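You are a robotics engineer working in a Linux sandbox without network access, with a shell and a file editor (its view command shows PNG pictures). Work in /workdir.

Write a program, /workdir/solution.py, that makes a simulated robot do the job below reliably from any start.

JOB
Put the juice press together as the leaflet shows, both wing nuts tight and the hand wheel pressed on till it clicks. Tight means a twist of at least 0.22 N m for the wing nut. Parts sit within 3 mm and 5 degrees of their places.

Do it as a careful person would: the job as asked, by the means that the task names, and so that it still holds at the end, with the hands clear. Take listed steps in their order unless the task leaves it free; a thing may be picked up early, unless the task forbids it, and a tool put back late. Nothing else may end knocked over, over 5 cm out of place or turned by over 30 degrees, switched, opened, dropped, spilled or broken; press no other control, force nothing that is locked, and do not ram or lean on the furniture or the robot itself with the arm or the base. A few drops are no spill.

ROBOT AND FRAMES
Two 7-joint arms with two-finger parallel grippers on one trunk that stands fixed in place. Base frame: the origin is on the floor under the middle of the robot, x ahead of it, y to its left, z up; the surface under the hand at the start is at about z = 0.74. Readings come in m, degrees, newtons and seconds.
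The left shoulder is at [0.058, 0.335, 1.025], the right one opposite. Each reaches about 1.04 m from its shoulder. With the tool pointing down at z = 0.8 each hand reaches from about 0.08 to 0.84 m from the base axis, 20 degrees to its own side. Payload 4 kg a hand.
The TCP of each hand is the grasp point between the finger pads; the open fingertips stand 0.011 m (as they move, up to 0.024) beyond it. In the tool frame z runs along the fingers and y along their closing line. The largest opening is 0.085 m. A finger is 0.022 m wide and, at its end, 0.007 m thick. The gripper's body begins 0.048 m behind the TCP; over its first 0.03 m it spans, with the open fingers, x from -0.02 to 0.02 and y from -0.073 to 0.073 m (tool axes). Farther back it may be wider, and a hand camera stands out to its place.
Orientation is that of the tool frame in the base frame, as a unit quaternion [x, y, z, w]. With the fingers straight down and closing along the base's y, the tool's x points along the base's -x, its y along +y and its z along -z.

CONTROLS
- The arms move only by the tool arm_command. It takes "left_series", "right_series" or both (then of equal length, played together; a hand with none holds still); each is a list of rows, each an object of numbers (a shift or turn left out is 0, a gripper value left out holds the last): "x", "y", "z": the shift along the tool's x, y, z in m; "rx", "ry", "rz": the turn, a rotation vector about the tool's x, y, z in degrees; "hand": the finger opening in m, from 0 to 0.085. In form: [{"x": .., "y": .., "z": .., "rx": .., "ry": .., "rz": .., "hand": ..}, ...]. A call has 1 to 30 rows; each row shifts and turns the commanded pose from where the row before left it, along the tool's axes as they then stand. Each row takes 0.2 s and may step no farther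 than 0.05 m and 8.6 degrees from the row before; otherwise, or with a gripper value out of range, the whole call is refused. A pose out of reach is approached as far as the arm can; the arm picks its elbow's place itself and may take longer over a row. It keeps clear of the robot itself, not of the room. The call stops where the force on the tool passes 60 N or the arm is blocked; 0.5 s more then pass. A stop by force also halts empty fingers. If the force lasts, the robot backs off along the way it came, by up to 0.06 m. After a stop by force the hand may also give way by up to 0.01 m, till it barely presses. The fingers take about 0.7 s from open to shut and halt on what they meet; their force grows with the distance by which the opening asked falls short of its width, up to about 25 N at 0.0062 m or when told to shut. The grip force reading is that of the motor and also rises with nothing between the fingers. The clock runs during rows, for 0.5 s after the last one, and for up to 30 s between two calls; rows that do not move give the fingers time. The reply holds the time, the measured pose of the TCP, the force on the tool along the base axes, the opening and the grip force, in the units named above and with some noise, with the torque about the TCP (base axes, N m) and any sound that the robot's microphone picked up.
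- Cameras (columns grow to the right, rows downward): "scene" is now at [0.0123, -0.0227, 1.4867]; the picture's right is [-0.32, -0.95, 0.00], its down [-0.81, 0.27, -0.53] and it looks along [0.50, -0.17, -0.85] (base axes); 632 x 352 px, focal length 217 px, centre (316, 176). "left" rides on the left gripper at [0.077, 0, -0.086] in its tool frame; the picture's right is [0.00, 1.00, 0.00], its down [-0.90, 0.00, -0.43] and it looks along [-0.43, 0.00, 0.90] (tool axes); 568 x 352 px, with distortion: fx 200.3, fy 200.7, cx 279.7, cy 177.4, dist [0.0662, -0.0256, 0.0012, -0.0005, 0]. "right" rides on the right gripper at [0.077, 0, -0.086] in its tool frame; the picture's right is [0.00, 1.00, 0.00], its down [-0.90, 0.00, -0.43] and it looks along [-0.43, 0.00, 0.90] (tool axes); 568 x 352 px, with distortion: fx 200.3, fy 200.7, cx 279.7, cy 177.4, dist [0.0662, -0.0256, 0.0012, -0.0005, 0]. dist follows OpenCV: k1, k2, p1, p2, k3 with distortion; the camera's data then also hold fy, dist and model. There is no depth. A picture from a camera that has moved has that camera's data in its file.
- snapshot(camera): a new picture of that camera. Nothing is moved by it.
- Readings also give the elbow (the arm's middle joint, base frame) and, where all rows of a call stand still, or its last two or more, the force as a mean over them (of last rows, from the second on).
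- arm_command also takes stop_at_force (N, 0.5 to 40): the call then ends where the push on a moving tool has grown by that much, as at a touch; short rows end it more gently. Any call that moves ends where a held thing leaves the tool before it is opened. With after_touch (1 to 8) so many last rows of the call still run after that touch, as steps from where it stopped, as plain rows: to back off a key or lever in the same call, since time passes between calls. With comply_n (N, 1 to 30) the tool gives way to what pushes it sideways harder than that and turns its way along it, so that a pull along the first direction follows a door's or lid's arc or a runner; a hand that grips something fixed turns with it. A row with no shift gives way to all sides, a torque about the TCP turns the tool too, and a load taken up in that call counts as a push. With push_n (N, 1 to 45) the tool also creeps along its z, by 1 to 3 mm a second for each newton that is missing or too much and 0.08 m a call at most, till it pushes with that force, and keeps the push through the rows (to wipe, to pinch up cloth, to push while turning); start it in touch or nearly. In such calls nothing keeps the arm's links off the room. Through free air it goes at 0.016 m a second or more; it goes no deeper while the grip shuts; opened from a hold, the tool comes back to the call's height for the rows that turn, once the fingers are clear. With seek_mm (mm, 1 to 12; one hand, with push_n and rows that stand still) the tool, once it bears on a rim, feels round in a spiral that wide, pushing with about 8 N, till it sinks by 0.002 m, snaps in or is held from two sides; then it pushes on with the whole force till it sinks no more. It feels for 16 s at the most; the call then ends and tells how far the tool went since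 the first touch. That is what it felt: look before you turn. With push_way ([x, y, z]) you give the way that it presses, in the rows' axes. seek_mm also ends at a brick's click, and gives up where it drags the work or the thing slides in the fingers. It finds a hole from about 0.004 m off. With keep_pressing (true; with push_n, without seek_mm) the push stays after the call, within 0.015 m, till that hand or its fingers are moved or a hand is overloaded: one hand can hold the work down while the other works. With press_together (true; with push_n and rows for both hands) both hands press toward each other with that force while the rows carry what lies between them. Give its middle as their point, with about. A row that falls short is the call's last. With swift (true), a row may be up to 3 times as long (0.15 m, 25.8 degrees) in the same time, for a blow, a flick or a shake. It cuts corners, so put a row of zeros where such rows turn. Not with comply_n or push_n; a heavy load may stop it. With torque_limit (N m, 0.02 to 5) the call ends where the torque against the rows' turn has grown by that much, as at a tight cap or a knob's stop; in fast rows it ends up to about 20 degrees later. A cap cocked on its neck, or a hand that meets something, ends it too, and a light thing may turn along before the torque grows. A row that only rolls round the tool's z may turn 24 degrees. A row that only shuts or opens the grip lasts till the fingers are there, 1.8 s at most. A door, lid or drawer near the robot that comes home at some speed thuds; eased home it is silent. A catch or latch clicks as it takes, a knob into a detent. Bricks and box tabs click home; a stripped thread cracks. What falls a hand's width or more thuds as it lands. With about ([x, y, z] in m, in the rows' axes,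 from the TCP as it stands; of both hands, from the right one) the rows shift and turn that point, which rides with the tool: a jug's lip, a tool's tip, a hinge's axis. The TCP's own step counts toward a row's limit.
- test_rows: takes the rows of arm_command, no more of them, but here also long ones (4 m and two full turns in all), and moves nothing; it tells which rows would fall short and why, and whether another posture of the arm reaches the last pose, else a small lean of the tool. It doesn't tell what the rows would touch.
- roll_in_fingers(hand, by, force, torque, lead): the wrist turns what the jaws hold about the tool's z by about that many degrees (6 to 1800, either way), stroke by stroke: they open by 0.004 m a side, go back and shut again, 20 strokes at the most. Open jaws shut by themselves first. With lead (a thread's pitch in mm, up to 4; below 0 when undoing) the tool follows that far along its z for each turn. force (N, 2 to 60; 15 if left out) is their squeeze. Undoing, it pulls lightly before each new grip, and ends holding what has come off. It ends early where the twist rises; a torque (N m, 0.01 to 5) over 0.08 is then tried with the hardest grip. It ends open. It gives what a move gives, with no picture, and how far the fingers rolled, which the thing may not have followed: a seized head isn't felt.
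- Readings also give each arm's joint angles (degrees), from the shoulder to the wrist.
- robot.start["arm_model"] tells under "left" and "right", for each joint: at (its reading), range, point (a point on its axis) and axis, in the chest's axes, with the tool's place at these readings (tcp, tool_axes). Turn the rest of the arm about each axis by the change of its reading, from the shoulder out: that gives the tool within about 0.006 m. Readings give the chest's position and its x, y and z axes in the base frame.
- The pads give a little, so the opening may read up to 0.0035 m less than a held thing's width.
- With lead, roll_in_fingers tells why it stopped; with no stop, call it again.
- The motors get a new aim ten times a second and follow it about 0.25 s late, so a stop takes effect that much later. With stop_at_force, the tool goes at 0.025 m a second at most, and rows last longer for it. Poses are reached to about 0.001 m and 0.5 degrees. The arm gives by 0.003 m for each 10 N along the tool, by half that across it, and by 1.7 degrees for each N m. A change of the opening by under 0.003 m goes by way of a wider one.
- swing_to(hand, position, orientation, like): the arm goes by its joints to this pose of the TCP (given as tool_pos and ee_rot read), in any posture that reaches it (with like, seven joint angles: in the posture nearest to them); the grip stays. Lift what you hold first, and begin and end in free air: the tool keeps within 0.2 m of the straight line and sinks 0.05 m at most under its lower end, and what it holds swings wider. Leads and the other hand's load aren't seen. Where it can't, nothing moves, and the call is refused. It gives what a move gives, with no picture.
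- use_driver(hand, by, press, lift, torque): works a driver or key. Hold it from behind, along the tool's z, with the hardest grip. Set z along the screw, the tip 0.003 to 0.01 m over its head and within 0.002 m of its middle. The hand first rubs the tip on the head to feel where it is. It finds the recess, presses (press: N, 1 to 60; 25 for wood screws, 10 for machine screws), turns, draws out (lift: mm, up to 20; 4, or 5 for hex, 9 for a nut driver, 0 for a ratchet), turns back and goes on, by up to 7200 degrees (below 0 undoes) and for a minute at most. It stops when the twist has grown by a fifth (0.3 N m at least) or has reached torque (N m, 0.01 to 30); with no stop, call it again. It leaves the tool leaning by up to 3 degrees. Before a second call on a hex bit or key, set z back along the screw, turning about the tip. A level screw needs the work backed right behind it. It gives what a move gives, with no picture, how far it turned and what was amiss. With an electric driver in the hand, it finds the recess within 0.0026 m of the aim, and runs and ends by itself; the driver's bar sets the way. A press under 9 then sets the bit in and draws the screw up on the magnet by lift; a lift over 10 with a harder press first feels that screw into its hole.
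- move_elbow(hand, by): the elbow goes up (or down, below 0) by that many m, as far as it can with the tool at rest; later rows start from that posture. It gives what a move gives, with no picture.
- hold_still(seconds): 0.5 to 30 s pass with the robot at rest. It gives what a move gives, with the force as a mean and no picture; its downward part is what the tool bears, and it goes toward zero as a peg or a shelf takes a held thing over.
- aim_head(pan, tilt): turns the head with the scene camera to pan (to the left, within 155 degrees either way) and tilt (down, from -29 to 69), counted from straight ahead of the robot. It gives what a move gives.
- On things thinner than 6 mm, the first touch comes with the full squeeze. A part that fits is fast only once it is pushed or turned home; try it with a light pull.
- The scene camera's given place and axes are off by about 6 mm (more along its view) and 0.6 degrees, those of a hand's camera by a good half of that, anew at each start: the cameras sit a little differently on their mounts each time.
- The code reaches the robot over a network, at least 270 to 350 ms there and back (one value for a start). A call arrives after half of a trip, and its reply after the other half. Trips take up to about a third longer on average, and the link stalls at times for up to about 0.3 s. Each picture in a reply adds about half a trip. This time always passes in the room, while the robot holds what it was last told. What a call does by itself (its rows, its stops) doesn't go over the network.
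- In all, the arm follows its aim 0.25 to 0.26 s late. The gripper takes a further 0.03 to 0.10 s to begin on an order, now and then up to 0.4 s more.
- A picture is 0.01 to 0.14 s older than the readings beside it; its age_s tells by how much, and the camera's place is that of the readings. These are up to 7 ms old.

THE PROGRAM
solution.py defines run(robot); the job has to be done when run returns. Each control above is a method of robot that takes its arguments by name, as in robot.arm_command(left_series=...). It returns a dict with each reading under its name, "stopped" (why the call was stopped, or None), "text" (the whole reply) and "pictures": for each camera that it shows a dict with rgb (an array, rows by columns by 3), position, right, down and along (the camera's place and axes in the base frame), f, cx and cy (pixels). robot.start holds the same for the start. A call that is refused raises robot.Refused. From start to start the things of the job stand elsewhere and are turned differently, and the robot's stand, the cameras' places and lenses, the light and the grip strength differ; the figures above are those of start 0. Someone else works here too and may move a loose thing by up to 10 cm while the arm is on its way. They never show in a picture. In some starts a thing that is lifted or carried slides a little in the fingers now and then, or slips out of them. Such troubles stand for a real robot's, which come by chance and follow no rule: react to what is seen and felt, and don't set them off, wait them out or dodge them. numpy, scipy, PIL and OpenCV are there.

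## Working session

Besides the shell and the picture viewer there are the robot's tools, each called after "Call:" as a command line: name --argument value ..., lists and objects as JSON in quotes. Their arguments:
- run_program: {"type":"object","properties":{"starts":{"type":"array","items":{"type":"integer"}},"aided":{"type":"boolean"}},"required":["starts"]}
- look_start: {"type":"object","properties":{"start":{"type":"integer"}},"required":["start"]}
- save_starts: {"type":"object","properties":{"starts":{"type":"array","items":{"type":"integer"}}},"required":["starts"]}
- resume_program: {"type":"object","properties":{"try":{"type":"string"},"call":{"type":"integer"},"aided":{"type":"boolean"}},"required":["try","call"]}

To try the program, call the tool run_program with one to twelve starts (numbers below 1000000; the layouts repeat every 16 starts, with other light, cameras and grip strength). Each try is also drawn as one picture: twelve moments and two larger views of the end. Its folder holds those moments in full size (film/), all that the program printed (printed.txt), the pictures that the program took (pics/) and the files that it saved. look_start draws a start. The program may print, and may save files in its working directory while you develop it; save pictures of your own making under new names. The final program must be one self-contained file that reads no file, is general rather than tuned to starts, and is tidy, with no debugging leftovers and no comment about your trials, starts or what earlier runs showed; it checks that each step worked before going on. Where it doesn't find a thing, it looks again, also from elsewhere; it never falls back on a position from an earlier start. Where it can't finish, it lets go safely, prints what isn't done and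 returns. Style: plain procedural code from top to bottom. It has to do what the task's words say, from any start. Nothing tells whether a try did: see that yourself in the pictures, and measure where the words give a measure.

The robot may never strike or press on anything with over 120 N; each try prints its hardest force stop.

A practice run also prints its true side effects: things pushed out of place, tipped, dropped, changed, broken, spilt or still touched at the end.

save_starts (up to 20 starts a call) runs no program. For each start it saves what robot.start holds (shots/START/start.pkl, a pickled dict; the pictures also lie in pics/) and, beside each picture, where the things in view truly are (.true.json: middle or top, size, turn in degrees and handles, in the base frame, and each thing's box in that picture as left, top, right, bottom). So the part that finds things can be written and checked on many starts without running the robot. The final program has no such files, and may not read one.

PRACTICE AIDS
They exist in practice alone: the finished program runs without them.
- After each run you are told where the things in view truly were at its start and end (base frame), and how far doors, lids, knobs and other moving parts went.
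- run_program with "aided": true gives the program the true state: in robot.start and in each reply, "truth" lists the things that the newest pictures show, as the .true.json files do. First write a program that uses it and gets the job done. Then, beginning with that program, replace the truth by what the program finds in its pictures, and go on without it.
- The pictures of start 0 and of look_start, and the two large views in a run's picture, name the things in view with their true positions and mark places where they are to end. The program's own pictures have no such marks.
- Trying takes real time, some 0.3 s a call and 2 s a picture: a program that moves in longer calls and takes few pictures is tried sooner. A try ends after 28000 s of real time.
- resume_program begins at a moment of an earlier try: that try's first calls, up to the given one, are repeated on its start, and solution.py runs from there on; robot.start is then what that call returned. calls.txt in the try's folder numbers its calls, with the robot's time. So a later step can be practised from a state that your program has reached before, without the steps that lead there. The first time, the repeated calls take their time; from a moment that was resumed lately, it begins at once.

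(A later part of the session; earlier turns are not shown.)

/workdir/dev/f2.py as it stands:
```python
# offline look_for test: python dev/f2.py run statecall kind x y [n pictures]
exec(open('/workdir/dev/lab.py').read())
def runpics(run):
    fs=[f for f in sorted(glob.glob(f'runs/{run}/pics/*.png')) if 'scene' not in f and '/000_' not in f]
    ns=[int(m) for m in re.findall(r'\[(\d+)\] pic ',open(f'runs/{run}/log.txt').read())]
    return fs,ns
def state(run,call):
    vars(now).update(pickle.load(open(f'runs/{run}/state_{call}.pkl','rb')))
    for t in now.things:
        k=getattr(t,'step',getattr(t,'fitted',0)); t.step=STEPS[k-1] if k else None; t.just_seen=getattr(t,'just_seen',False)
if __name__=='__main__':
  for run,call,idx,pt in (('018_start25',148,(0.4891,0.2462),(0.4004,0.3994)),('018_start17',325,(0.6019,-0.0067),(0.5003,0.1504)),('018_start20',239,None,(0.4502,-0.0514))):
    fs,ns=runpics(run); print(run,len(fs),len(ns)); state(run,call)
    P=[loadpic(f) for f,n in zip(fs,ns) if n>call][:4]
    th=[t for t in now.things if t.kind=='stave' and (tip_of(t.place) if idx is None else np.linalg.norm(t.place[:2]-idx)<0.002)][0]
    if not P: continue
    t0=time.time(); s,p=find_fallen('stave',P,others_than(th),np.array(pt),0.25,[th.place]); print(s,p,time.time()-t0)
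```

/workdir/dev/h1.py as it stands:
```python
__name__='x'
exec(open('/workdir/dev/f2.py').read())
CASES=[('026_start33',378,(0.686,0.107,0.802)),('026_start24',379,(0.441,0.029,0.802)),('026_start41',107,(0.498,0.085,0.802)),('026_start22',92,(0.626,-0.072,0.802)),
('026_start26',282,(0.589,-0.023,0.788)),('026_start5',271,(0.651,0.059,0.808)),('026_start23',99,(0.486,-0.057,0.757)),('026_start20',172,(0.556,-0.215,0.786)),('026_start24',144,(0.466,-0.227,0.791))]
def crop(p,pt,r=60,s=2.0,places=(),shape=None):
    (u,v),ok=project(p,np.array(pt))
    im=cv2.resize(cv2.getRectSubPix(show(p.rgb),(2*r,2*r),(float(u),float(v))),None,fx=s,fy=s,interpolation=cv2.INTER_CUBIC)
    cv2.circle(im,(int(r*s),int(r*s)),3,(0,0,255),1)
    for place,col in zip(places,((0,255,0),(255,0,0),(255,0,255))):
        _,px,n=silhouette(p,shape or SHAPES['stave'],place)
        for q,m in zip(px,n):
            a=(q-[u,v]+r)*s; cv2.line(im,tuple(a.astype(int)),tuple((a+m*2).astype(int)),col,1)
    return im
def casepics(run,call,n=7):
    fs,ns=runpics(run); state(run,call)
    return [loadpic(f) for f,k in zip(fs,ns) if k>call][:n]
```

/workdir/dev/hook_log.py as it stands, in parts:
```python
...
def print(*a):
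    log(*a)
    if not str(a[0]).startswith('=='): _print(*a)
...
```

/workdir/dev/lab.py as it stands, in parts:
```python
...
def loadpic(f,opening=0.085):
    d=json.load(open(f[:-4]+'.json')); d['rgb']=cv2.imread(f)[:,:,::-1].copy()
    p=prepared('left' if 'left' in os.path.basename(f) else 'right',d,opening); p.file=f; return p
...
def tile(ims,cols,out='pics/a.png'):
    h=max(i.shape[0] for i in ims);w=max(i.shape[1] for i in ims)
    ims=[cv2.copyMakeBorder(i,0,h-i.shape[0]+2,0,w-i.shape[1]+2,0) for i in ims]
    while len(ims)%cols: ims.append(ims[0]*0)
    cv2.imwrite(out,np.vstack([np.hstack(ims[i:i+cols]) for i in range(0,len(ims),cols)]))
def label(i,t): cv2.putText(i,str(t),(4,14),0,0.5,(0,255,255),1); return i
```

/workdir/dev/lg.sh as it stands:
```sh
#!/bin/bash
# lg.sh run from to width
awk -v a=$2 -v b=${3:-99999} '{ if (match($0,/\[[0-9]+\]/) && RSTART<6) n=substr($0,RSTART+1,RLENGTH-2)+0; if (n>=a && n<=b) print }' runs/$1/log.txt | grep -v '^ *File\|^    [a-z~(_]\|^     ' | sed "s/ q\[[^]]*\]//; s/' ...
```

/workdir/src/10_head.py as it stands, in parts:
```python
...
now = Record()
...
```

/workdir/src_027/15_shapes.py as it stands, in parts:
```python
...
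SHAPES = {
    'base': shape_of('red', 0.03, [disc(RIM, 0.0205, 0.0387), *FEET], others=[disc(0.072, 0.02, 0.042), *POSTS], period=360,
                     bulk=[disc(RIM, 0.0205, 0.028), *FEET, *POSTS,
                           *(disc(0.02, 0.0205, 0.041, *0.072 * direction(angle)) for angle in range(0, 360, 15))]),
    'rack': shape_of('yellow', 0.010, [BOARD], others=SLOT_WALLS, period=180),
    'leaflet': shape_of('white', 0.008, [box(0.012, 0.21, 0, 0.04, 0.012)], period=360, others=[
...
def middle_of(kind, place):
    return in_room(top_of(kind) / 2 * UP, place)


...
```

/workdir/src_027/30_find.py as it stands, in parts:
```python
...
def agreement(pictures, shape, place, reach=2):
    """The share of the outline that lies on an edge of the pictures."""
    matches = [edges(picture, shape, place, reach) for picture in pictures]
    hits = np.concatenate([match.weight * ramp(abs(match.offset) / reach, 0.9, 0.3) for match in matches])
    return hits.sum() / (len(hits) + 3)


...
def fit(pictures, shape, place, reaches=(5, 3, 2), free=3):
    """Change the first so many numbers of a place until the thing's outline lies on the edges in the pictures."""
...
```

```bash
cd /workdir && for s in 100 101 102 103 104 105 106 107 108 109 110 111; do echo "## $s: $(grep -a -c 'leant on' runs/030_start$s/log.txt) leant, $(grep -a -c 'left the tool' runs/030_start$s/log.txt) lost, thud $(grep -a -c thud runs/030_start$s/log.txt), snap $(grep -a -c snap runs/030_start$s/log.txt); $(grep -a '^look_for' runs/030_start$s/log.txt | cut -d' ' -f2-4 | tr '\n' ';')"; done; for s in 104 106; do n=$(grep -a '^== .* hoop' runs/030_start$s/log.txt | head -1 | sed 's/.*\[\([0-9]*\)\] t.*/\1/'); m=$(grep -a '^== .* wing nut' runs/030_start$s/log.txt | head -1 | sed 's/.*\[\([0-9]*\)\]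 t.*/\1/'); echo "#### $s"; T=1 dev/lg.sh 030_start$s $n $m 210 | grep -v ' pic \|view>'; done
```

```text
## 100: 0 leant, 1 lost, thud 0, snap 1; hoop [257] t606;
## 101: 0 leant, 0 lost, thud 0, snap 1; wing nut [392];
## 102: 0 leant, 0 lost, thud 0, snap 1; drain plate [73];
## 103: 0 leant, 0 lost, thud 0, snap 1; 
## 104: 0 leant, 2 lost, thud 0, snap 1; strainer [77] t176;strainer [113] t267;strainer [169] t422;strainer [213] t532;strainer [229] t571;press head [426];press head [460];
## 105: 0 leant, 0 lost, thud 0, snap 1; 
## 106: 0 leant, 0 lost, thud 0, snap 1; strainer [74] t168;
## 107: 0 leant, 0 lost, thud 0, snap 1; 
## 108: 0 leant, 0 lost, thud 0, snap 1; 
## 109: 0 leant, 0 lost, thud 0, snap 1; drain plate [59];
## 110: 0 leant, 2 lost, thud 1, snap 1; stave [140] t316;stave [178] t421;wing nut [401];
## 111: 0 leant, 1 lost, thud 1, snap 1; stave [207] t486;stave [243] t587;
#### 104
 [406] t1000.4 move_part>let_go r 438.5 -157.3 904.9 y210.1 l-0.4 s-0.0 F[0.3,0.5,0.2] T[-0.01,0.0,0.0] w22.1 
== [406] t1000 hoop [0 0]
 # plan hoop right cost 0.07 span 0.022 from [ 0.322 -0.5044 0.2634 0.74 0. 0. ] to [ 0.4703 -0.2101 0.0193 0.855 0. 0. ] pick [ 0.3759 -0.4729 0.7662 120.2634 0. ] put [ 0.439 -0.156 0.8812 210.0193 0. ]
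 [407] t1004.6 go>travel r 375.9 -473.0 826.9 y120.1 l0.1 s0.2 F[-0.1,0.7,0.0] T[0.02,-0.01,0.01] w85.2 
 # find ('hoop', 0.76, array([ 0.3212, -0.5058, -4.5843, 0.74 , 0. , 0. ]))
 [409] t1006.6 pick_up>set_finge r 376.0 -472.8 827.2 y120.3 l0.1 s0.2 F[0.7,0.4,-0.7] T[-0.02,-0.01,0.0] w38.0 
 [410] t1009.0 pick_up>reach_dow r 377.8 -480.0 785.1 y115.5 l0.0 s0.2 F[-0.3,0.2,0.5] T[-0.01,-0.03,0.03] w38.0 {sf: 5} 
 [411] t1010.7 g>lower r 377.9 -478.9 766.6 y115.5 l-0.0 s0.0 F[-0.9,0.2,0.4] T[0.01,-0.01,0.02] w38.0 {sf: 4} 
 # lower gap 0.4 off [-0.1 0.3]
 [412] t1012.2 pick_up>set_finge r 377.9 -478.8 766.9 y115.5 l-0.0 s0.0 F[0.5,0.6,-0.5] T[0.01,-0.04,0.0] w21.7 
 [413] t1013.4 move_part>pick_up r 377.2 -478.7 786.8 y115.5 l-0.1 s-0.2 F[0.8,0.2,-1.0] T[0.05,-0.1,-0.01] w21.7 
 [414] t1018.1 go>travel r 439.5 -155.8 911.8 y210.1 l-0.0 s0.0 F[0.6,0.1,-2.0] T[0.08,0.05,0.05] w21.7 
 [415] t1019.4 lower>centre r 438.7 -156.0 900.7 y210.1 l0.1 s-0.1 F[-0.3,0.0,-0.9] T[0.09,0.03,0.0] w21.7 {sf: 5} 
 [416] t1021.6 g>lower r 439.0 -156.2 881.7 y210.1 l-0.1 s-0.1 F[-0.5,0.2,-0.4] T[0.11,0.02,0.0] w21.7 {sf: 10} row 1: TOUCH 
 # lower gap -0.3 off [0.1 0.3]
 [417] t1022.8 let_go>set_finge r 439.0 -156.2 881.8 y210.1 l-0.1 s-0.1 F[0.6,0.4,0.1] T[-0.02,-0.05,-0.01] w38.4 
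 [418] t1023.9 move_part>let_go r 439.6 -156.2 907.6 y210.1 l-0.3 s-0.1 F[0.1,0.1,-0.3] T[-0.05,0.0,-0.01] w38.4 
== [418] t1024 press head [0 0]
 # plan press head right cost 0.35 span 0.026 from [ 0.5822 -0.5014 83.9961 0.74 0. 0. ] to [ 0.4703 -0.2101 90.0193 0.84 0. 0. ] pick [ 0.5822 -0.5014 0.8319 83.9961 0. ] put [ 0.4703 -0.2101 0.9319 270.0193 0
 [419] t1029.2 go>travel r 580.8 -502.6 892.5 y83.8 l-0.2 s0.3 F[0.2,0.7,0.8] T[-0.01,0.03,0.0] w85.1 
 # find ('press head', 0.7, array([ 0.5814, -0.5018, 83.8585, 0.74 , 0. , 0. ]))
 [421] t1031.5 pick_up>set_finge r 580.8 -502.5 892.7 y83.8 l-0.3 s0.3 F[-0.5,0.1,0.2] T[0.02,-0.01,-0.03] w45.1 
 [422] t1032.6 pick_up>reach_dow r 581.0 -502.7 886.9 y83.8 l-0.3 s0.3 F[-0.2,-0.1,0.7] T[-0.03,0.0,0.0] w45.1 {sf: 5} 
 [423] t1035.8 g>lower r 582.0 -502.0 831.2 y83.8 l-0.3 s0.3 F[0.5,-0.4,0.1] T[-0.04,0.0,0.01] w45.1 {sf: 4} 
 # lower gap -0.7 off [0.3 0.1]
 [424] t1037.3 pick_up>set_finge r 582.5 -501.9 832.1 y83.8 l-0.3 s0.1 F[1.7,0.3,2.3] T[0.03,-0.02,0.0] w25.9 
 [425] t1038.5 move_part>pick_up r 581.7 -502.1 853.6 y83.8 l-0.3 s0.1 F[0.0,-0.3,-0.3] T[-0.06,-0.02,0.02] w28.1 
 [426] t1044.3 go>travel r 497.8 -212.6 984.3 y223.5 l-0.2 s0.4 F[0.0,0.6,0.2] T[-0.01,0.05,0.02] w0.0 row 24: the held thing left the tool 
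look_for press head [426] t1044 [ 0.4975 -0.2124 0.76 ]
 [427] t1049.6 go>travel r 477.2 -248.6 928.6 y60.3 l17.9 s0.3 F[-0.5,-0.7,0.1] T[0.03,0.0,-0.01] w85.4 
 [429] t1053.8 go>travel r 534.7 -232.6 913.4 y150.8 l17.9 s-0.2 F[-0.5,-1.5,-0.4] T[0.01,-0.06,0.02] w85.4 
 [431] t1057.6 go>travel r 518.3 -175.6 941.5 y240.6 l18.2 s0.0 F[-0.4,0.0,0.0] T[-0.01,-0.05,-0.01] w85.4 
 [433] t1061.9 go>travel r 461.6 -192.0 941.7 y330.6 l18.3 s0.1 F[-0.2,-0.1,-0.1] T[0.02,-0.03,0.04] w85.4 
 # find_fallen ('press head', 0.16, array([ 0.6031, -0.0986, 208.5773, 0.7973, 79.6464, -2.1328]), array([ 0.5771, -0.0478, 0.8077]))
 [435] t1079.7 go>travel r 360.1 -450.3 1130.0 y179.9 l-22.1 s-0.2 F[-0.8,-0.6,-1.2] T[0.0,-0.01,-0.01] w85.4 
 [437] t1083.5 go>travel r 579.8 -420.6 1130.5 y180.0 l-22.1 s-0.1 F[0.0,-0.4,-1.2] T[-0.03,-0.02,0.02] w85.4 
 [439] t1087.6 go>travel r 559.4 -140.0 1130.6 y180.1 l-22.3 s-0.1 F[-0.4,-0.7,0.6] T[0.0,-0.02,-0.03] w85.4 
 [441] t1090.9 go>travel r 360.1 -139.7 1130.2 y180.0 l-22.1 s-0.1 F[0.1,1.3,-0.3] T[-0.01,0.01,-0.04] w85.4 
 [443] t1094.9 go>travel r 300.4 -550.5 1121.4 y150.1 l0.1 s-0.1 F[-0.2,-1.0,-0.2] T[0.0,-0.02,-0.03] w85.4 
 [444] t1097.0 go>travel l 359.7 419.5 1130.9 y179.9 l-21.9 s-0.1 F[0.5,0.5,0.3] T[-0.01,0.05,0.02] w85.2 
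 [446] t1100.1 go>travel l 579.4 360.0 1131.0 y180.0 l-22.1 s-0.1 F[-0.3,0.1,-0.2] T[0.0,0.03,0.0] w85.2 
 [448] t1103.1 go>travel l 559.9 98.9 1131.4 y180.0 l-22.1 s-0.2 F[0.5,0.4,-0.1] T[-0.01,-0.05,0.04] w85.2 
 [450] t1105.8 go>travel l 359.1 99.6 1130.7 y180.0 l-22.4 s-0.1 F[0.9,-0.1,-0.1] T[-0.04,-0.02,0.02] w85.2 
 # find_fallen ('press head', 0.26, array([ 0.5618, -0.1341, 110.3963, 0.7721, 0. , 41. ]), array([ 0.5486, -0.0984, 0.8159]))
 [452] t1138.1 go>travel l 300.5 500.4 1121.4 y210.0 l0.1 s0.1 F[0.4,-0.2,-0.5] T[0.0,0.02,-0.01] w85.2 
 [453] t1142.9 go>travel r 549.6 -102.6 977.5 y92.9 l17.8 s-0.0 F[-0.5,0.9,0.5] T[0.02,0.0,-0.01] w85.4 
 [455] t1146.8 go>travel r 554.5 -99.4 914.2 y182.7 l17.5 s-0.4 F[4.0,2.2,3.9] T[0.22,-0.04,-0.11] w85.4 
 [457] t1151.7 go>travel r 548.5 -94.6 976.8 y272.6 l18.2 s-0.1 F[0.6,0.6,0.2] T[0.01,-0.03,0.01] w85.4 
 [459] t1156.0 go>travel r 544.2 -99.3 927.9 y2.8 l18.0 s0.0 F[1.3,-0.9,0.2] T[-0.04,0.03,0.0] w85.4 
 # find_fallen ('press head', 0.24, array([ 0.5694, -0.1459, 268.5656, 0.7883, 80. , 0. ]), array([ 0.5123, -0.1445, 0.7983]))
 # MISSING [ 0.5814 -0.5018 83.8585 0.74 0. 0. ]
look_for press head [460] t1156 [ 0.4703 -0.2101 0.838 ]
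 [461] t1191.5 go>travel r 495.7 -172.1 986.7 y147.8 l18.0 s0.2 F[0.4,-0.2,0.1] T[-0.01,-0.03,0.01] w85.4 
 [462] t1194.7 go>travel r 475.6 -201.0 968.2 y61.8 l18.0 s0.2 F[1.1,-0.4,0.4] T[-0.01,0.0,0.01] w85.4 
 [464] t1198.9 go>travel r 460.1 -205.3 968.1 y152.1 l18.0 s-0.0 F[0.3,0.1,0.0] T[-0.01,-0.01,0.04] w85.4 
 [466] t1202.7 go>travel r 465.7 -220.3 968.7 y242.0 l18.5 s-0.1 F[0.9,-0.2,0.2] T[0.0,0.03,-0.01] w85.4 
 [468] t1206.5 go>travel r 480.6 -215.2 968.1 y331.7 l18.2 s-0.2 F[-0.8,-0.2,-0.7] T[0.03,-0.03,-0.01] w85.4 
 # find_fallen ('press head', 0.13, array([ 0.5009, -0.0312, 267.8664, 0.8246, 112. , 0. ]), array([ 0.4472, -0.0292, 0.8029]))
 [470] t1225.4 go>travel r 360.2 -450.2 1130.0 y179.7 l-21.9 s-0.1 F[-0.4,-1.3,0.2] T[-0.01,0.01,0.0] w85.4 
 [472] t1229.2 go>travel r 579.9 -419.9 1129.8 y179.8 l-21.9 s-0.0 F[0.5,-0.4,0.5] T[0.03,-0.01,0.05] w85.4 
 [474] t1232.7 go>travel r 559.7 -139.4 1130.8 y179.8 l-21.8 s-0.0 F[-0.1,0.2,-0.3] T[0.02,-0.02,-0.01] w85.4 
 [476] t1236.0 go>travel r 360.1 -140.8 1130.4 y180.2 l-22.1 s-0.1 F[-0.4,0.9,-0.4] T[0.0,-0.04,0.01] w85.4 
 [478] t1240.0 go>travel r 299.1 -550.1 1119.5 y150.1 l0.1 s0.0 F[0.1,0.1,-0.4] T[0.0,-0.04,-0.06] w85.4 
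 [479] t1242.2 go>travel l 360.0 419.8 1130.4 y180.0 l-21.9 s0.0 F[-0.7,0.0,-0.2] T[0.0,-0.08,-0.02] w85.2 
 [481] t1245.3 go>travel l 580.0 360.7 1129.8 y180.1 l-21.9 s0.0 F[0.3,-0.2,-0.4] T[-0.01,0.0,0.04] w85.2 
 [483] t1248.2 go>travel l 559.0 99.6 1129.3 y180.2 l-22.0 s-0.2 F[0.5,-0.3,0.2] T[-0.03,-0.01,-0.01] w85.2 
 [485] t1250.8 go>travel l 359.5 99.9 1129.5 y180.0 l-22.1 s0.2 F[0.1,-0.3,-0.1] T[0.02,-0.01,0.01] w85.2 
 # find_fallen ('press head', 0.85, array([ 0.5817, -0.1236, 75.3243, 0.74 , 0. , 0. ]), array([ 0.5817, -0.1236, 0.798 ]))
 [487] t1279.5 go>travel l 298.3 500.6 1119.8 y209.7 l0.2 s0.2 F[0.1,-0.6,0.0] T[0.04,-0.02,0.02] w85.2 
 [488] t1280.9 go>travel l 300.0 500.7 1119.9 y209.9 l-0.0 s0.0 F[-0.3,-0.5,0.6] T[0.0,0.04,0.01] w85.2 
 [489] t1286.5 go>swing l 299.9 500.1 1120.2 y209.8 l-0.1 s0.1 F[-0.4,-0.6,0.5] T[-0.02,-0.03,0.02] w85.2 
 [490] t1287.7 go>travel l 299.6 500.1 1120.6 y210.2 l-0.1 s-0.2 F[0.2,-0.2,-0.5] T[0.0,0.02,-0.01] w85.2 
 [491] t1292.4 go>travel r 582.1 -139.3 931.5 y89.2 l18.1 s-0.2 F[-0.3,-1.2,0.0] T[0.01,0.01,0.01] w85.4 
 [493] t1296.1 go>travel r 597.6 -123.4 910.3 y179.2 l17.9 s-0.1 F[0.1,-0.1,-0.6] T[0.05,0.01,-0.01] w85.4 
 [495] t1300.1 go>travel r 582.4 -107.0 932.6 y268.9 l17.8 s-0.1 F[-0.3,0.6,-0.2] T[-0.02,0.02,0.01] w85.4 
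 [497] t1304.3 go>travel r 566.7 -123.4 929.7 y359.2 l18.2 s-0.1 F[-1.1,0.2,0.6] T[0.01,0.0,-0.03] w85.4 
 # find_fallen ('press head', 0.87, array([ 0.5817, -0.1236, 75.3733, 0.74 , 0. , 0. ]), array([ 0.5817, -0.1236, 0.798 ]))
 # found [ 0.5817 -0.1236 75.3733 0.74 0. 0. ]
 # plan press head right cost 0.25 span 0.026 from [ 0.5817 -0.1236 75.3733 0.74 0. 0. ] to [ 0.4703 -0.2101 90.0193 0.84 0. 0. ] pick [ 0.5817 -0.1236 0.8319 255.3733 0. ] put [ 0.4703 -0.2101 0.9319 270.0193 
 [499] t1333.3 go>travel r 581.6 -123.6 890.9 y255.0 l0.2 s0.0 F[-0.3,-0.4,-0.2] T[-0.01,0.01,-0.02] w85.4 
 # find ('press head', 0.67, array([ 0.5819, -0.1237, 75.2579, 0.74 , 0. , 0. ]))
 [501] t1335.5 pick_up>set_finge r 581.6 -123.1 891.4 y255.3 l-0.1 s0.1 F[0.7,0.3,0.2] T[-0.01,0.04,-0.02] w45.2 
 [502] t1336.6 pick_up>reach_dow r 582.1 -123.2 885.6 y255.3 l-0.1 s0.1 F[0.0,0.1,-0.1] T[-0.02,0.01,0.02] w45.2 {sf: 5} 
 [503] t1339.7 g>lower r 581.5 -124.5 831.5 y255.3 l-0.1 s0.1 F[-0.2,-0.2,-0.6] T[0.04,0.03,-0.01] w45.2 {sf: 4} 
 # lower gap -0.4 off [-0.7 -0.6]
 [504] t1341.2 pick_up>set_finge r 581.2 -124.6 831.5 y255.3 l-0.1 s0.1 F[-0.3,0.0,-0.5] T[-0.02,0.09,-0.02] w25.8 
 [505] t1342.4 pick_up>slide_out r 582.0 -125.3 831.5 y255.3 l-0.1 s-0.1 F[0.3,0.2,-3.8] T[-0.01,-0.01,-0.01] w25.8 
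 [506] t1343.8 pick_up>slide_out r 592.1 -130.2 831.9 y255.3 l-0.1 s0.1 F[0.2,0.0,-6.3] T[-0.03,-0.02,0.0] w25.8 {sf: 12} 
 [507] t1344.9 move_part>pick_up r 591.9 -131.3 852.7 y255.3 l-0.0 s0.0 F[-0.3,-0.2,-5.7] T[0.02,0.01,-0.01] w25.8 
 [508] t1347.8 go>travel r 470.9 -210.1 981.6 y270.0 l-0.2 s-0.2 F[0.7,0.4,-5.3] T[-0.02,-0.03,0.02] w25.8 
 [509] t1349.2 lower>centre r 470.7 -211.0 968.4 y269.8 l-0.2 s-0.2 F[-1.2,-0.3,-5.4] T[-0.04,-0.02,-0.03] w25.8 {sf: 5} 
 [510] t1352.0 g>lower r 471.1 -211.2 931.8 y269.8 l-0.2 s-0.2 F[-0.1,-0.5,-4.7] T[-0.01,-0.03,0.0] w25.8 {sf: 10} row 1: TOUCH 
 # lower gap 0.3 off [0.1 0.3]
 [511] t1353.3 let_go>set_finge r 470.4 -210.7 931.9 y269.8 l-0.2 s-0.2 F[-0.4,0.8,-1.0] T[-0.03,-0.01,0.03] w44.3 
 [512] t1354.7 move_part>let_go r 469.9 -212.2 992.1 y269.8 l-0.2 s-0.2 F[0.0,0.5,-0.5] T[-0.02,-0.01,-0.01] w44.3 
== [512] t1355 wing nut [ 0. -0.112]
 # plan wing nut right cost 0.42 span 0.0185 from [ 0.4597 -0.461 3.3116 0.74 0. 0. ] to [ 0.4703 -0.3221 0.0193 0.932 0. 0. ] pick [ 0.4597 -0.461 0.7658 183.3116 0. ] put [ 0.4703 -0.3221 0.9578 180.0193 0. ]
#### 106
 [290] t650.9 move_part>let_go l 534.5 -160.9 900.1 y209.7 l-16.0 s0.1 F[-1.2,0.9,0.7] T[0.01,0.0,0.02] w22.4 
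== [290] t651 hoop [0 0]
 # plan hoop right cost 0.02 span 0.022 from [ 0.437 -0.3534 -2.7086 0.74 0. 0. ] to [ 0.5694 -0.2112 -0.0063 0.855 0. 0. ] pick [ 0.418 -0.413 0.7662 162.2914 0. ] put [ 0.6007 -0.2654 0.8812 209.9937 0. ]
 [291] t657.0 go>travel l 298.7 503.4 1117.9 y209.8 l0.2 s0.2 F[0.7,0.0,0.0] T[-0.01,-0.02,0.03] w85.1 
 [292] t658.2 go>travel l 299.2 501.9 1117.8 y209.8 l0.2 s0.2 F[0.2,-0.2,0.6] T[-0.01,0.0,0.05] w85.1 
 [293] t663.2 go>swing l 299.8 500.1 1119.8 y210.0 l0.1 s-0.1 F[0.2,0.8,0.3] T[-0.01,0.01,0.01] w85.1 
 [294] t664.5 go>travel l 299.7 500.0 1119.9 y210.0 l0.1 s-0.1 F[0.3,0.0,-0.3] T[-0.02,-0.02,0.0] w85.1 
 [295] t667.7 go>travel r 419.8 -414.1 827.2 y162.2 l-0.1 s0.3 F[0.0,-0.7,-0.1] T[0.01,0.0,0.01] w85.2 
 # find ('hoop', 0.63, array([ 0.4369, -0.3541, 0.2281, 0.74 , 0. , 0. ]))
 [297] t669.9 pick_up>set_finge r 418.9 -414.2 827.7 y162.2 l-0.2 s0.3 F[-0.4,0.6,-0.5] T[0.04,-0.01,-0.01] w38.6 
 [298] t672.3 pick_up>reach_dow r 422.3 -417.2 786.9 y165.2 l-0.0 s0.0 F[-0.4,-0.3,-0.3] T[-0.02,0.04,0.0] w38.6 {sf: 5} 
 [299] t673.4 lower>centre r 421.4 -414.3 786.1 y165.2 l-0.1 s-0.0 F[-1.5,0.2,0.5] T[-0.02,0.0,0.03] w38.6 {sf: 5} 
 [300] t675.0 g>lower r 420.5 -414.0 765.9 y165.2 l-0.0 s0.0 F[1.1,0.5,0.1] T[-0.01,0.02,-0.02] w38.6 {sf: 4} 
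 # lower gap -0.3 off [-0.7 1. ]
 [301] t676.2 pick_up>set_finge r 420.6 -414.2 766.1 y165.1 l-0.0 s0.0 F[-1.3,0.1,0.0] T[-0.01,-0.13,0.04] w21.8 
 [302] t677.3 move_part>pick_up r 421.8 -414.8 787.2 y165.2 l-0.0 s0.1 F[0.7,0.9,-1.5] T[-0.08,0.02,0.04] w21.8 
 [303] t680.9 go>travel r 601.2 -266.2 912.5 y209.9 l-0.2 s0.2 F[0.0,0.3,-1.8] T[-0.02,-0.04,0.04] w21.8 
 [304] t682.2 lower>centre r 598.3 -265.1 899.3 y209.9 l-0.1 s0.1 F[-0.1,0.0,-1.1] T[-0.11,-0.05,0.01] w21.8 {sf: 5} 
 [305] t683.3 lower>centre r 601.1 -265.2 899.8 y209.9 l-0.1 s0.1 F[-0.3,0.2,-0.8] T[-0.13,-0.05,0.0] w21.8 {sf: 5} 
 [306] t684.3 lower>centre r 600.4 -267.3 901.3 y209.9 l-0.1 s0.1 F[-0.7,-0.5,-1.0] T[-0.07,-0.05,0.01] w21.8 {sf: 5} 
 [307] t685.3 lower>centre r 600.8 -266.2 899.6 y209.9 l-0.1 s0.1 F[0.1,-0.4,-2.9] T[-0.1,-0.04,0.0] w21.8 {sf: 5} 
 [308] t687.2 g>lower r 599.2 -266.8 881.1 y209.9 l-0.1 s0.0 F[0.4,-0.3,5.8] T[-0.02,0.19,-0.01] w21.8 {sf: 10} 
 # lower gap -0.0 off [-1. -0.6]
 [309] t688.8 let_go>set_finge r 599.1 -266.9 881.1 y209.9 l-0.0 s0.0 F[0.3,-0.3,-0.6] T[0.02,0.03,0.02] w38.3 
 [310] t690.0 move_part>let_go r 599.1 -266.0 903.6 y209.9 l-0.1 s0.1 F[-0.2,-0.2,0.6] T[-0.01,-0.01,0.0] w38.3 
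== [310] t690 press head [0 0]
 # plan press head right cost 0.89 span 0.026 from [ 0.6613 -0.3031 66.179 0.74 0. 0. ] to [ 0.5694 -0.2112 89.9937 0.84 0. 0. ] pick [ 0.6604 -0.3051 0.8332 246.179 -8. ] put [ 0.5694 -0.2134 0.9332 269.9937 -
 [311] t692.5 go>travel r 660.9 -307.0 892.9 y246.2 l-7.8 s0.2 F[0.3,-0.4,-0.2] T[-0.01,0.01,0.02] w85.1 
 # find ('press head', 0.61, array([ 0.6625, -0.3032, 66.1469, 0.74 , 0. , 0. ]))
 [313] t694.7 pick_up>set_finge r 660.7 -306.8 893.2 y246.1 l-7.8 s-0.2 F[0.2,-0.4,-0.2] T[0.0,-0.01,-0.01] w45.0 
 [314] t695.8 pick_up>reach_dow r 662.4 -306.1 886.0 y246.1 l-7.8 s-0.2 F[0.3,0.3,-0.7] T[0.0,-0.03,0.0] w45.0 {sf: 5} 
 [315] t698.7 g>lower r 662.4 -305.4 833.9 y246.1 l-7.8 s-0.2 F[0.1,1.2,-0.4] T[-0.02,0.02,-0.01] w45.0 {sf: 4} 
 # lower gap 0.7 off [0.5 0.2]
 [316] t700.1 pick_up>set_finge r 662.4 -305.2 833.5 y246.1 l-7.8 s-0.2 F[-1.2,0.7,0.1] T[0.02,0.08,-0.01] w25.6 
 [317] t701.5 pick_up>slide_out r 663.1 -305.6 833.5 y246.1 l-7.8 s-0.2 F[-0.4,-0.3,-4.0] T[0.09,0.01,-0.04] w25.6 
 [318] t702.9 pick_up>slide_out r 671.0 -317.2 835.0 y246.1 l-7.8 s-0.2 F[0.3,-0.1,-4.6] T[-0.01,-0.04,0.03] w25.6 {sf: 12} 
 [319] t703.9 move_part>pick_up r 670.3 -317.4 855.3 y246.1 l-7.8 s-0.2 F[0.5,-0.1,-5.9] T[-0.02,0.01,0.01] w25.6 
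 [320] t707.0 go>travel r 567.3 -213.2 981.7 y269.7 l-8.1 s0.1 F[0.9,-0.3,-5.5] T[-0.02,-0.01,0.02] w25.6 
 [321] t708.4 lower>centre r 571.2 -214.7 969.9 y269.7 l-7.9 s0.1 F[0.3,0.4,-5.6] T[-0.01,0.0,0.0] w25.6 {sf: 5} 
 [322] t709.5 lower>centre r 569.1 -213.8 970.4 y269.7 l-7.9 s0.3 F[-0.3,0.4,-5.5] T[-0.02,-0.01,0.02] w25.6 {sf: 5} 
 [323] t712.4 g>lower r 568.9 -213.6 933.3 y270.0 l-8.1 s0.3 F[3.3,-0.3,-5.5] T[0.01,0.0,0.12] w25.6 {sf: 10} row 1: TOUCH 
 # lower gap -0.2 off [-0.2 0.1]
 [324] t714.0 let_go>set_finge r 567.4 -213.2 932.9 y270.0 l-8.1 s0.3 F[0.4,-0.2,0.9] T[0.01,0.04,-0.02] w45.6 
 [325] t715.4 move_part>let_go r 567.7 -212.8 994.9 y270.0 l-8.1 s0.3 F[-1.1,-0.6,-0.3] T[-0.03,0.0,0.0] w45.6 
== [325] t715 wing nut [ 0. -0.112]
 # plan wing nut right cost 0.43 span 0.0185 from [ 0.4805 -0.0294 8.2017 0.74 0. 0. ] to [ 0.5694 -0.3232 -0.0063 0.932 0. 0. ] pick [ 0.4805 -0.0294 0.7658 188.2017 0. ] put [ 0.5694 -0.3232 0.9578 179.9937 0
```

```bash
cd /workdir && export OMP_NUM_THREADS=1 && cat > dev/r1.py <<'EOF'
exec(open('/workdir/dev/h1.py').read())
run='030_start104'; fs,ns=runpics(run); state(run,460); ims=[]
print(now.base.place,now.mount)
hoop=[t for t in now.things if t.kind=='hoop'][0]
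for lo,hi in ((427,435),(461,470),(491,499)):
    P=[loadpic(f) for f,k in zip(fs,ns) if lo<=k<=hi]
    p=fit(P,SHAPES['hoop'],hoop.place,(8,5,3,2)); print(lo,p,agreement(P,SHAPES['hoop'],p))
    ims+=[label(crop(q,middle_of('hoop',p),150,1.2,[p],SHAPES['hoop']),lo) for q in P[:4]]
tile(ims,4)
EOF
python dev/r1.py; T=1 dev/lg.sh 030_start104 512 700 170 | grep -v ' pic \|view>' | awk '{ if (match($0,/F\[[^]]*\]/)) { split(substr($0,RSTART+2,RLENGTH-3),f,","); if (f[1]^2+f[2]^2>16) print } else if ($0 ~ /^==/) print }' | head -30
```

```text
[ 0.4703 -0.2101  0.0193  0.74    0.      0.    ] {'right': array([ 0.0006,  0.0044,  0.0007, -0.1358, -0.0005, -0.1097, -0.0003,  0.0002]), 'left': array([-0.0004, -0.0014, -0.001 , -0.1114, -0.1779, -0.7608,  0.0003, -0.0002])}
427 [ 0.4803 -0.2033 -0.6414  0.855   0.      0.    ] 0.2856099116713238
461 [ 0.4662 -0.2158  2.3795  0.855   0.      0.    ] 0.6779617399718089
491 [  0.4668  -0.2152 -19.7441   0.855    0.       0.    ] 0.5965796417466285
== [512] t1355 wing nut [ 0. -0.112]
 [527] t1386.5 <genexpr>>screw_on r 470.3 -321.9 959.9 y91.7 l0.1 s0.1 F[-4.0,0.6,3.1] T[0.05,-0.06,0.04] w18.9 {'push_n': 4, tl: 0.2} 
 [532] t1399.2 <genexpr>>screw_on r 470.2 -322.6 960.9 y91.5 l-0.4 s0.1 F[-3.7,-3.1,-0.2] T[-0.08,0.01,0.04] w18.3 {tl: 0.15} 
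 [540] t1419.0 <genexpr>>screw_on r 470.0 -321.3 959.1 y91.0 l0.2 s-0.2 F[-4.0,-0.2,-0.2] T[0.07,0.0,0.0] w18.5 {tl: 0.15} 
 [548] t1439.5 <genexpr>>screw_on r 470.1 -321.8 957.7 y90.2 l-0.0 s-0.2 F[-4.0,-0.5,-0.3] T[0.07,-0.01,0.03] w18.2 {tl: 0.15} 
 [556] t1458.4 <genexpr>>screw_on r 470.3 -321.3 956.4 y89.8 l0.0 s-0.2 F[-3.7,2.2,-0.3] T[0.09,-0.02,0.0] w18.4 {tl: 0.15} 
 [564] t1477.9 <genexpr>>screw_on r 470.2 -320.9 955.6 y89.4 l-0.1 s-0.1 F[-3.6,2.6,1.1] T[0.11,0.0,0.0] w18.1 {tl: 0.15} 
 [568] t1488.1 <genexpr>>screw_on r 470.0 -321.5 955.1 y89.0 l0.2 s-0.1 F[-4.1,3.1,0.4] T[0.09,-0.02,0.03] w18.3 {tl: 0.15} 
== [581] t1508 wing nut [0. 0.112]
 [621] t1600.3 <genexpr>>screw_on r 469.3 -97.0 958.7 y118.6 l0.3 s0.0 F[-5.1,-1.1,0.6] T[0.02,0.06,0.03] w18.5 {tl: 0.15} 
 [625] t1610.4 <genexpr>>screw_on r 469.5 -96.9 957.5 y118.6 l0.2 s-0.1 F[-4.6,-0.4,-0.1] T[0.01,-0.01,0.02] w18.6 {tl: 0.15} 
 [629] t1620.6 <genexpr>>screw_on r 469.3 -96.7 957.1 y118.5 l0.1 s0.1 F[-4.5,-0.2,0.0] T[0.1,0.02,-0.03] w18.3 {tl: 0.15} 
 [633] t1630.8 <genexpr>>screw_on r 469.6 -96.9 956.0 y118.4 l0.2 s-0.1 F[-4.2,-0.8,0.2] T[0.02,-0.01,0.02] w18.4 {tl: 0.15} 
 [637] t1641.0 <genexpr>>screw_on r 469.5 -96.7 955.7 y118.2 l0.4 s-0.0 F[-5.9,1.6,0.0] T[0.14,0.03,-0.02] w18.3 {tl: 0.15} 
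== [649] t1661 hand wheel [0 0]
```

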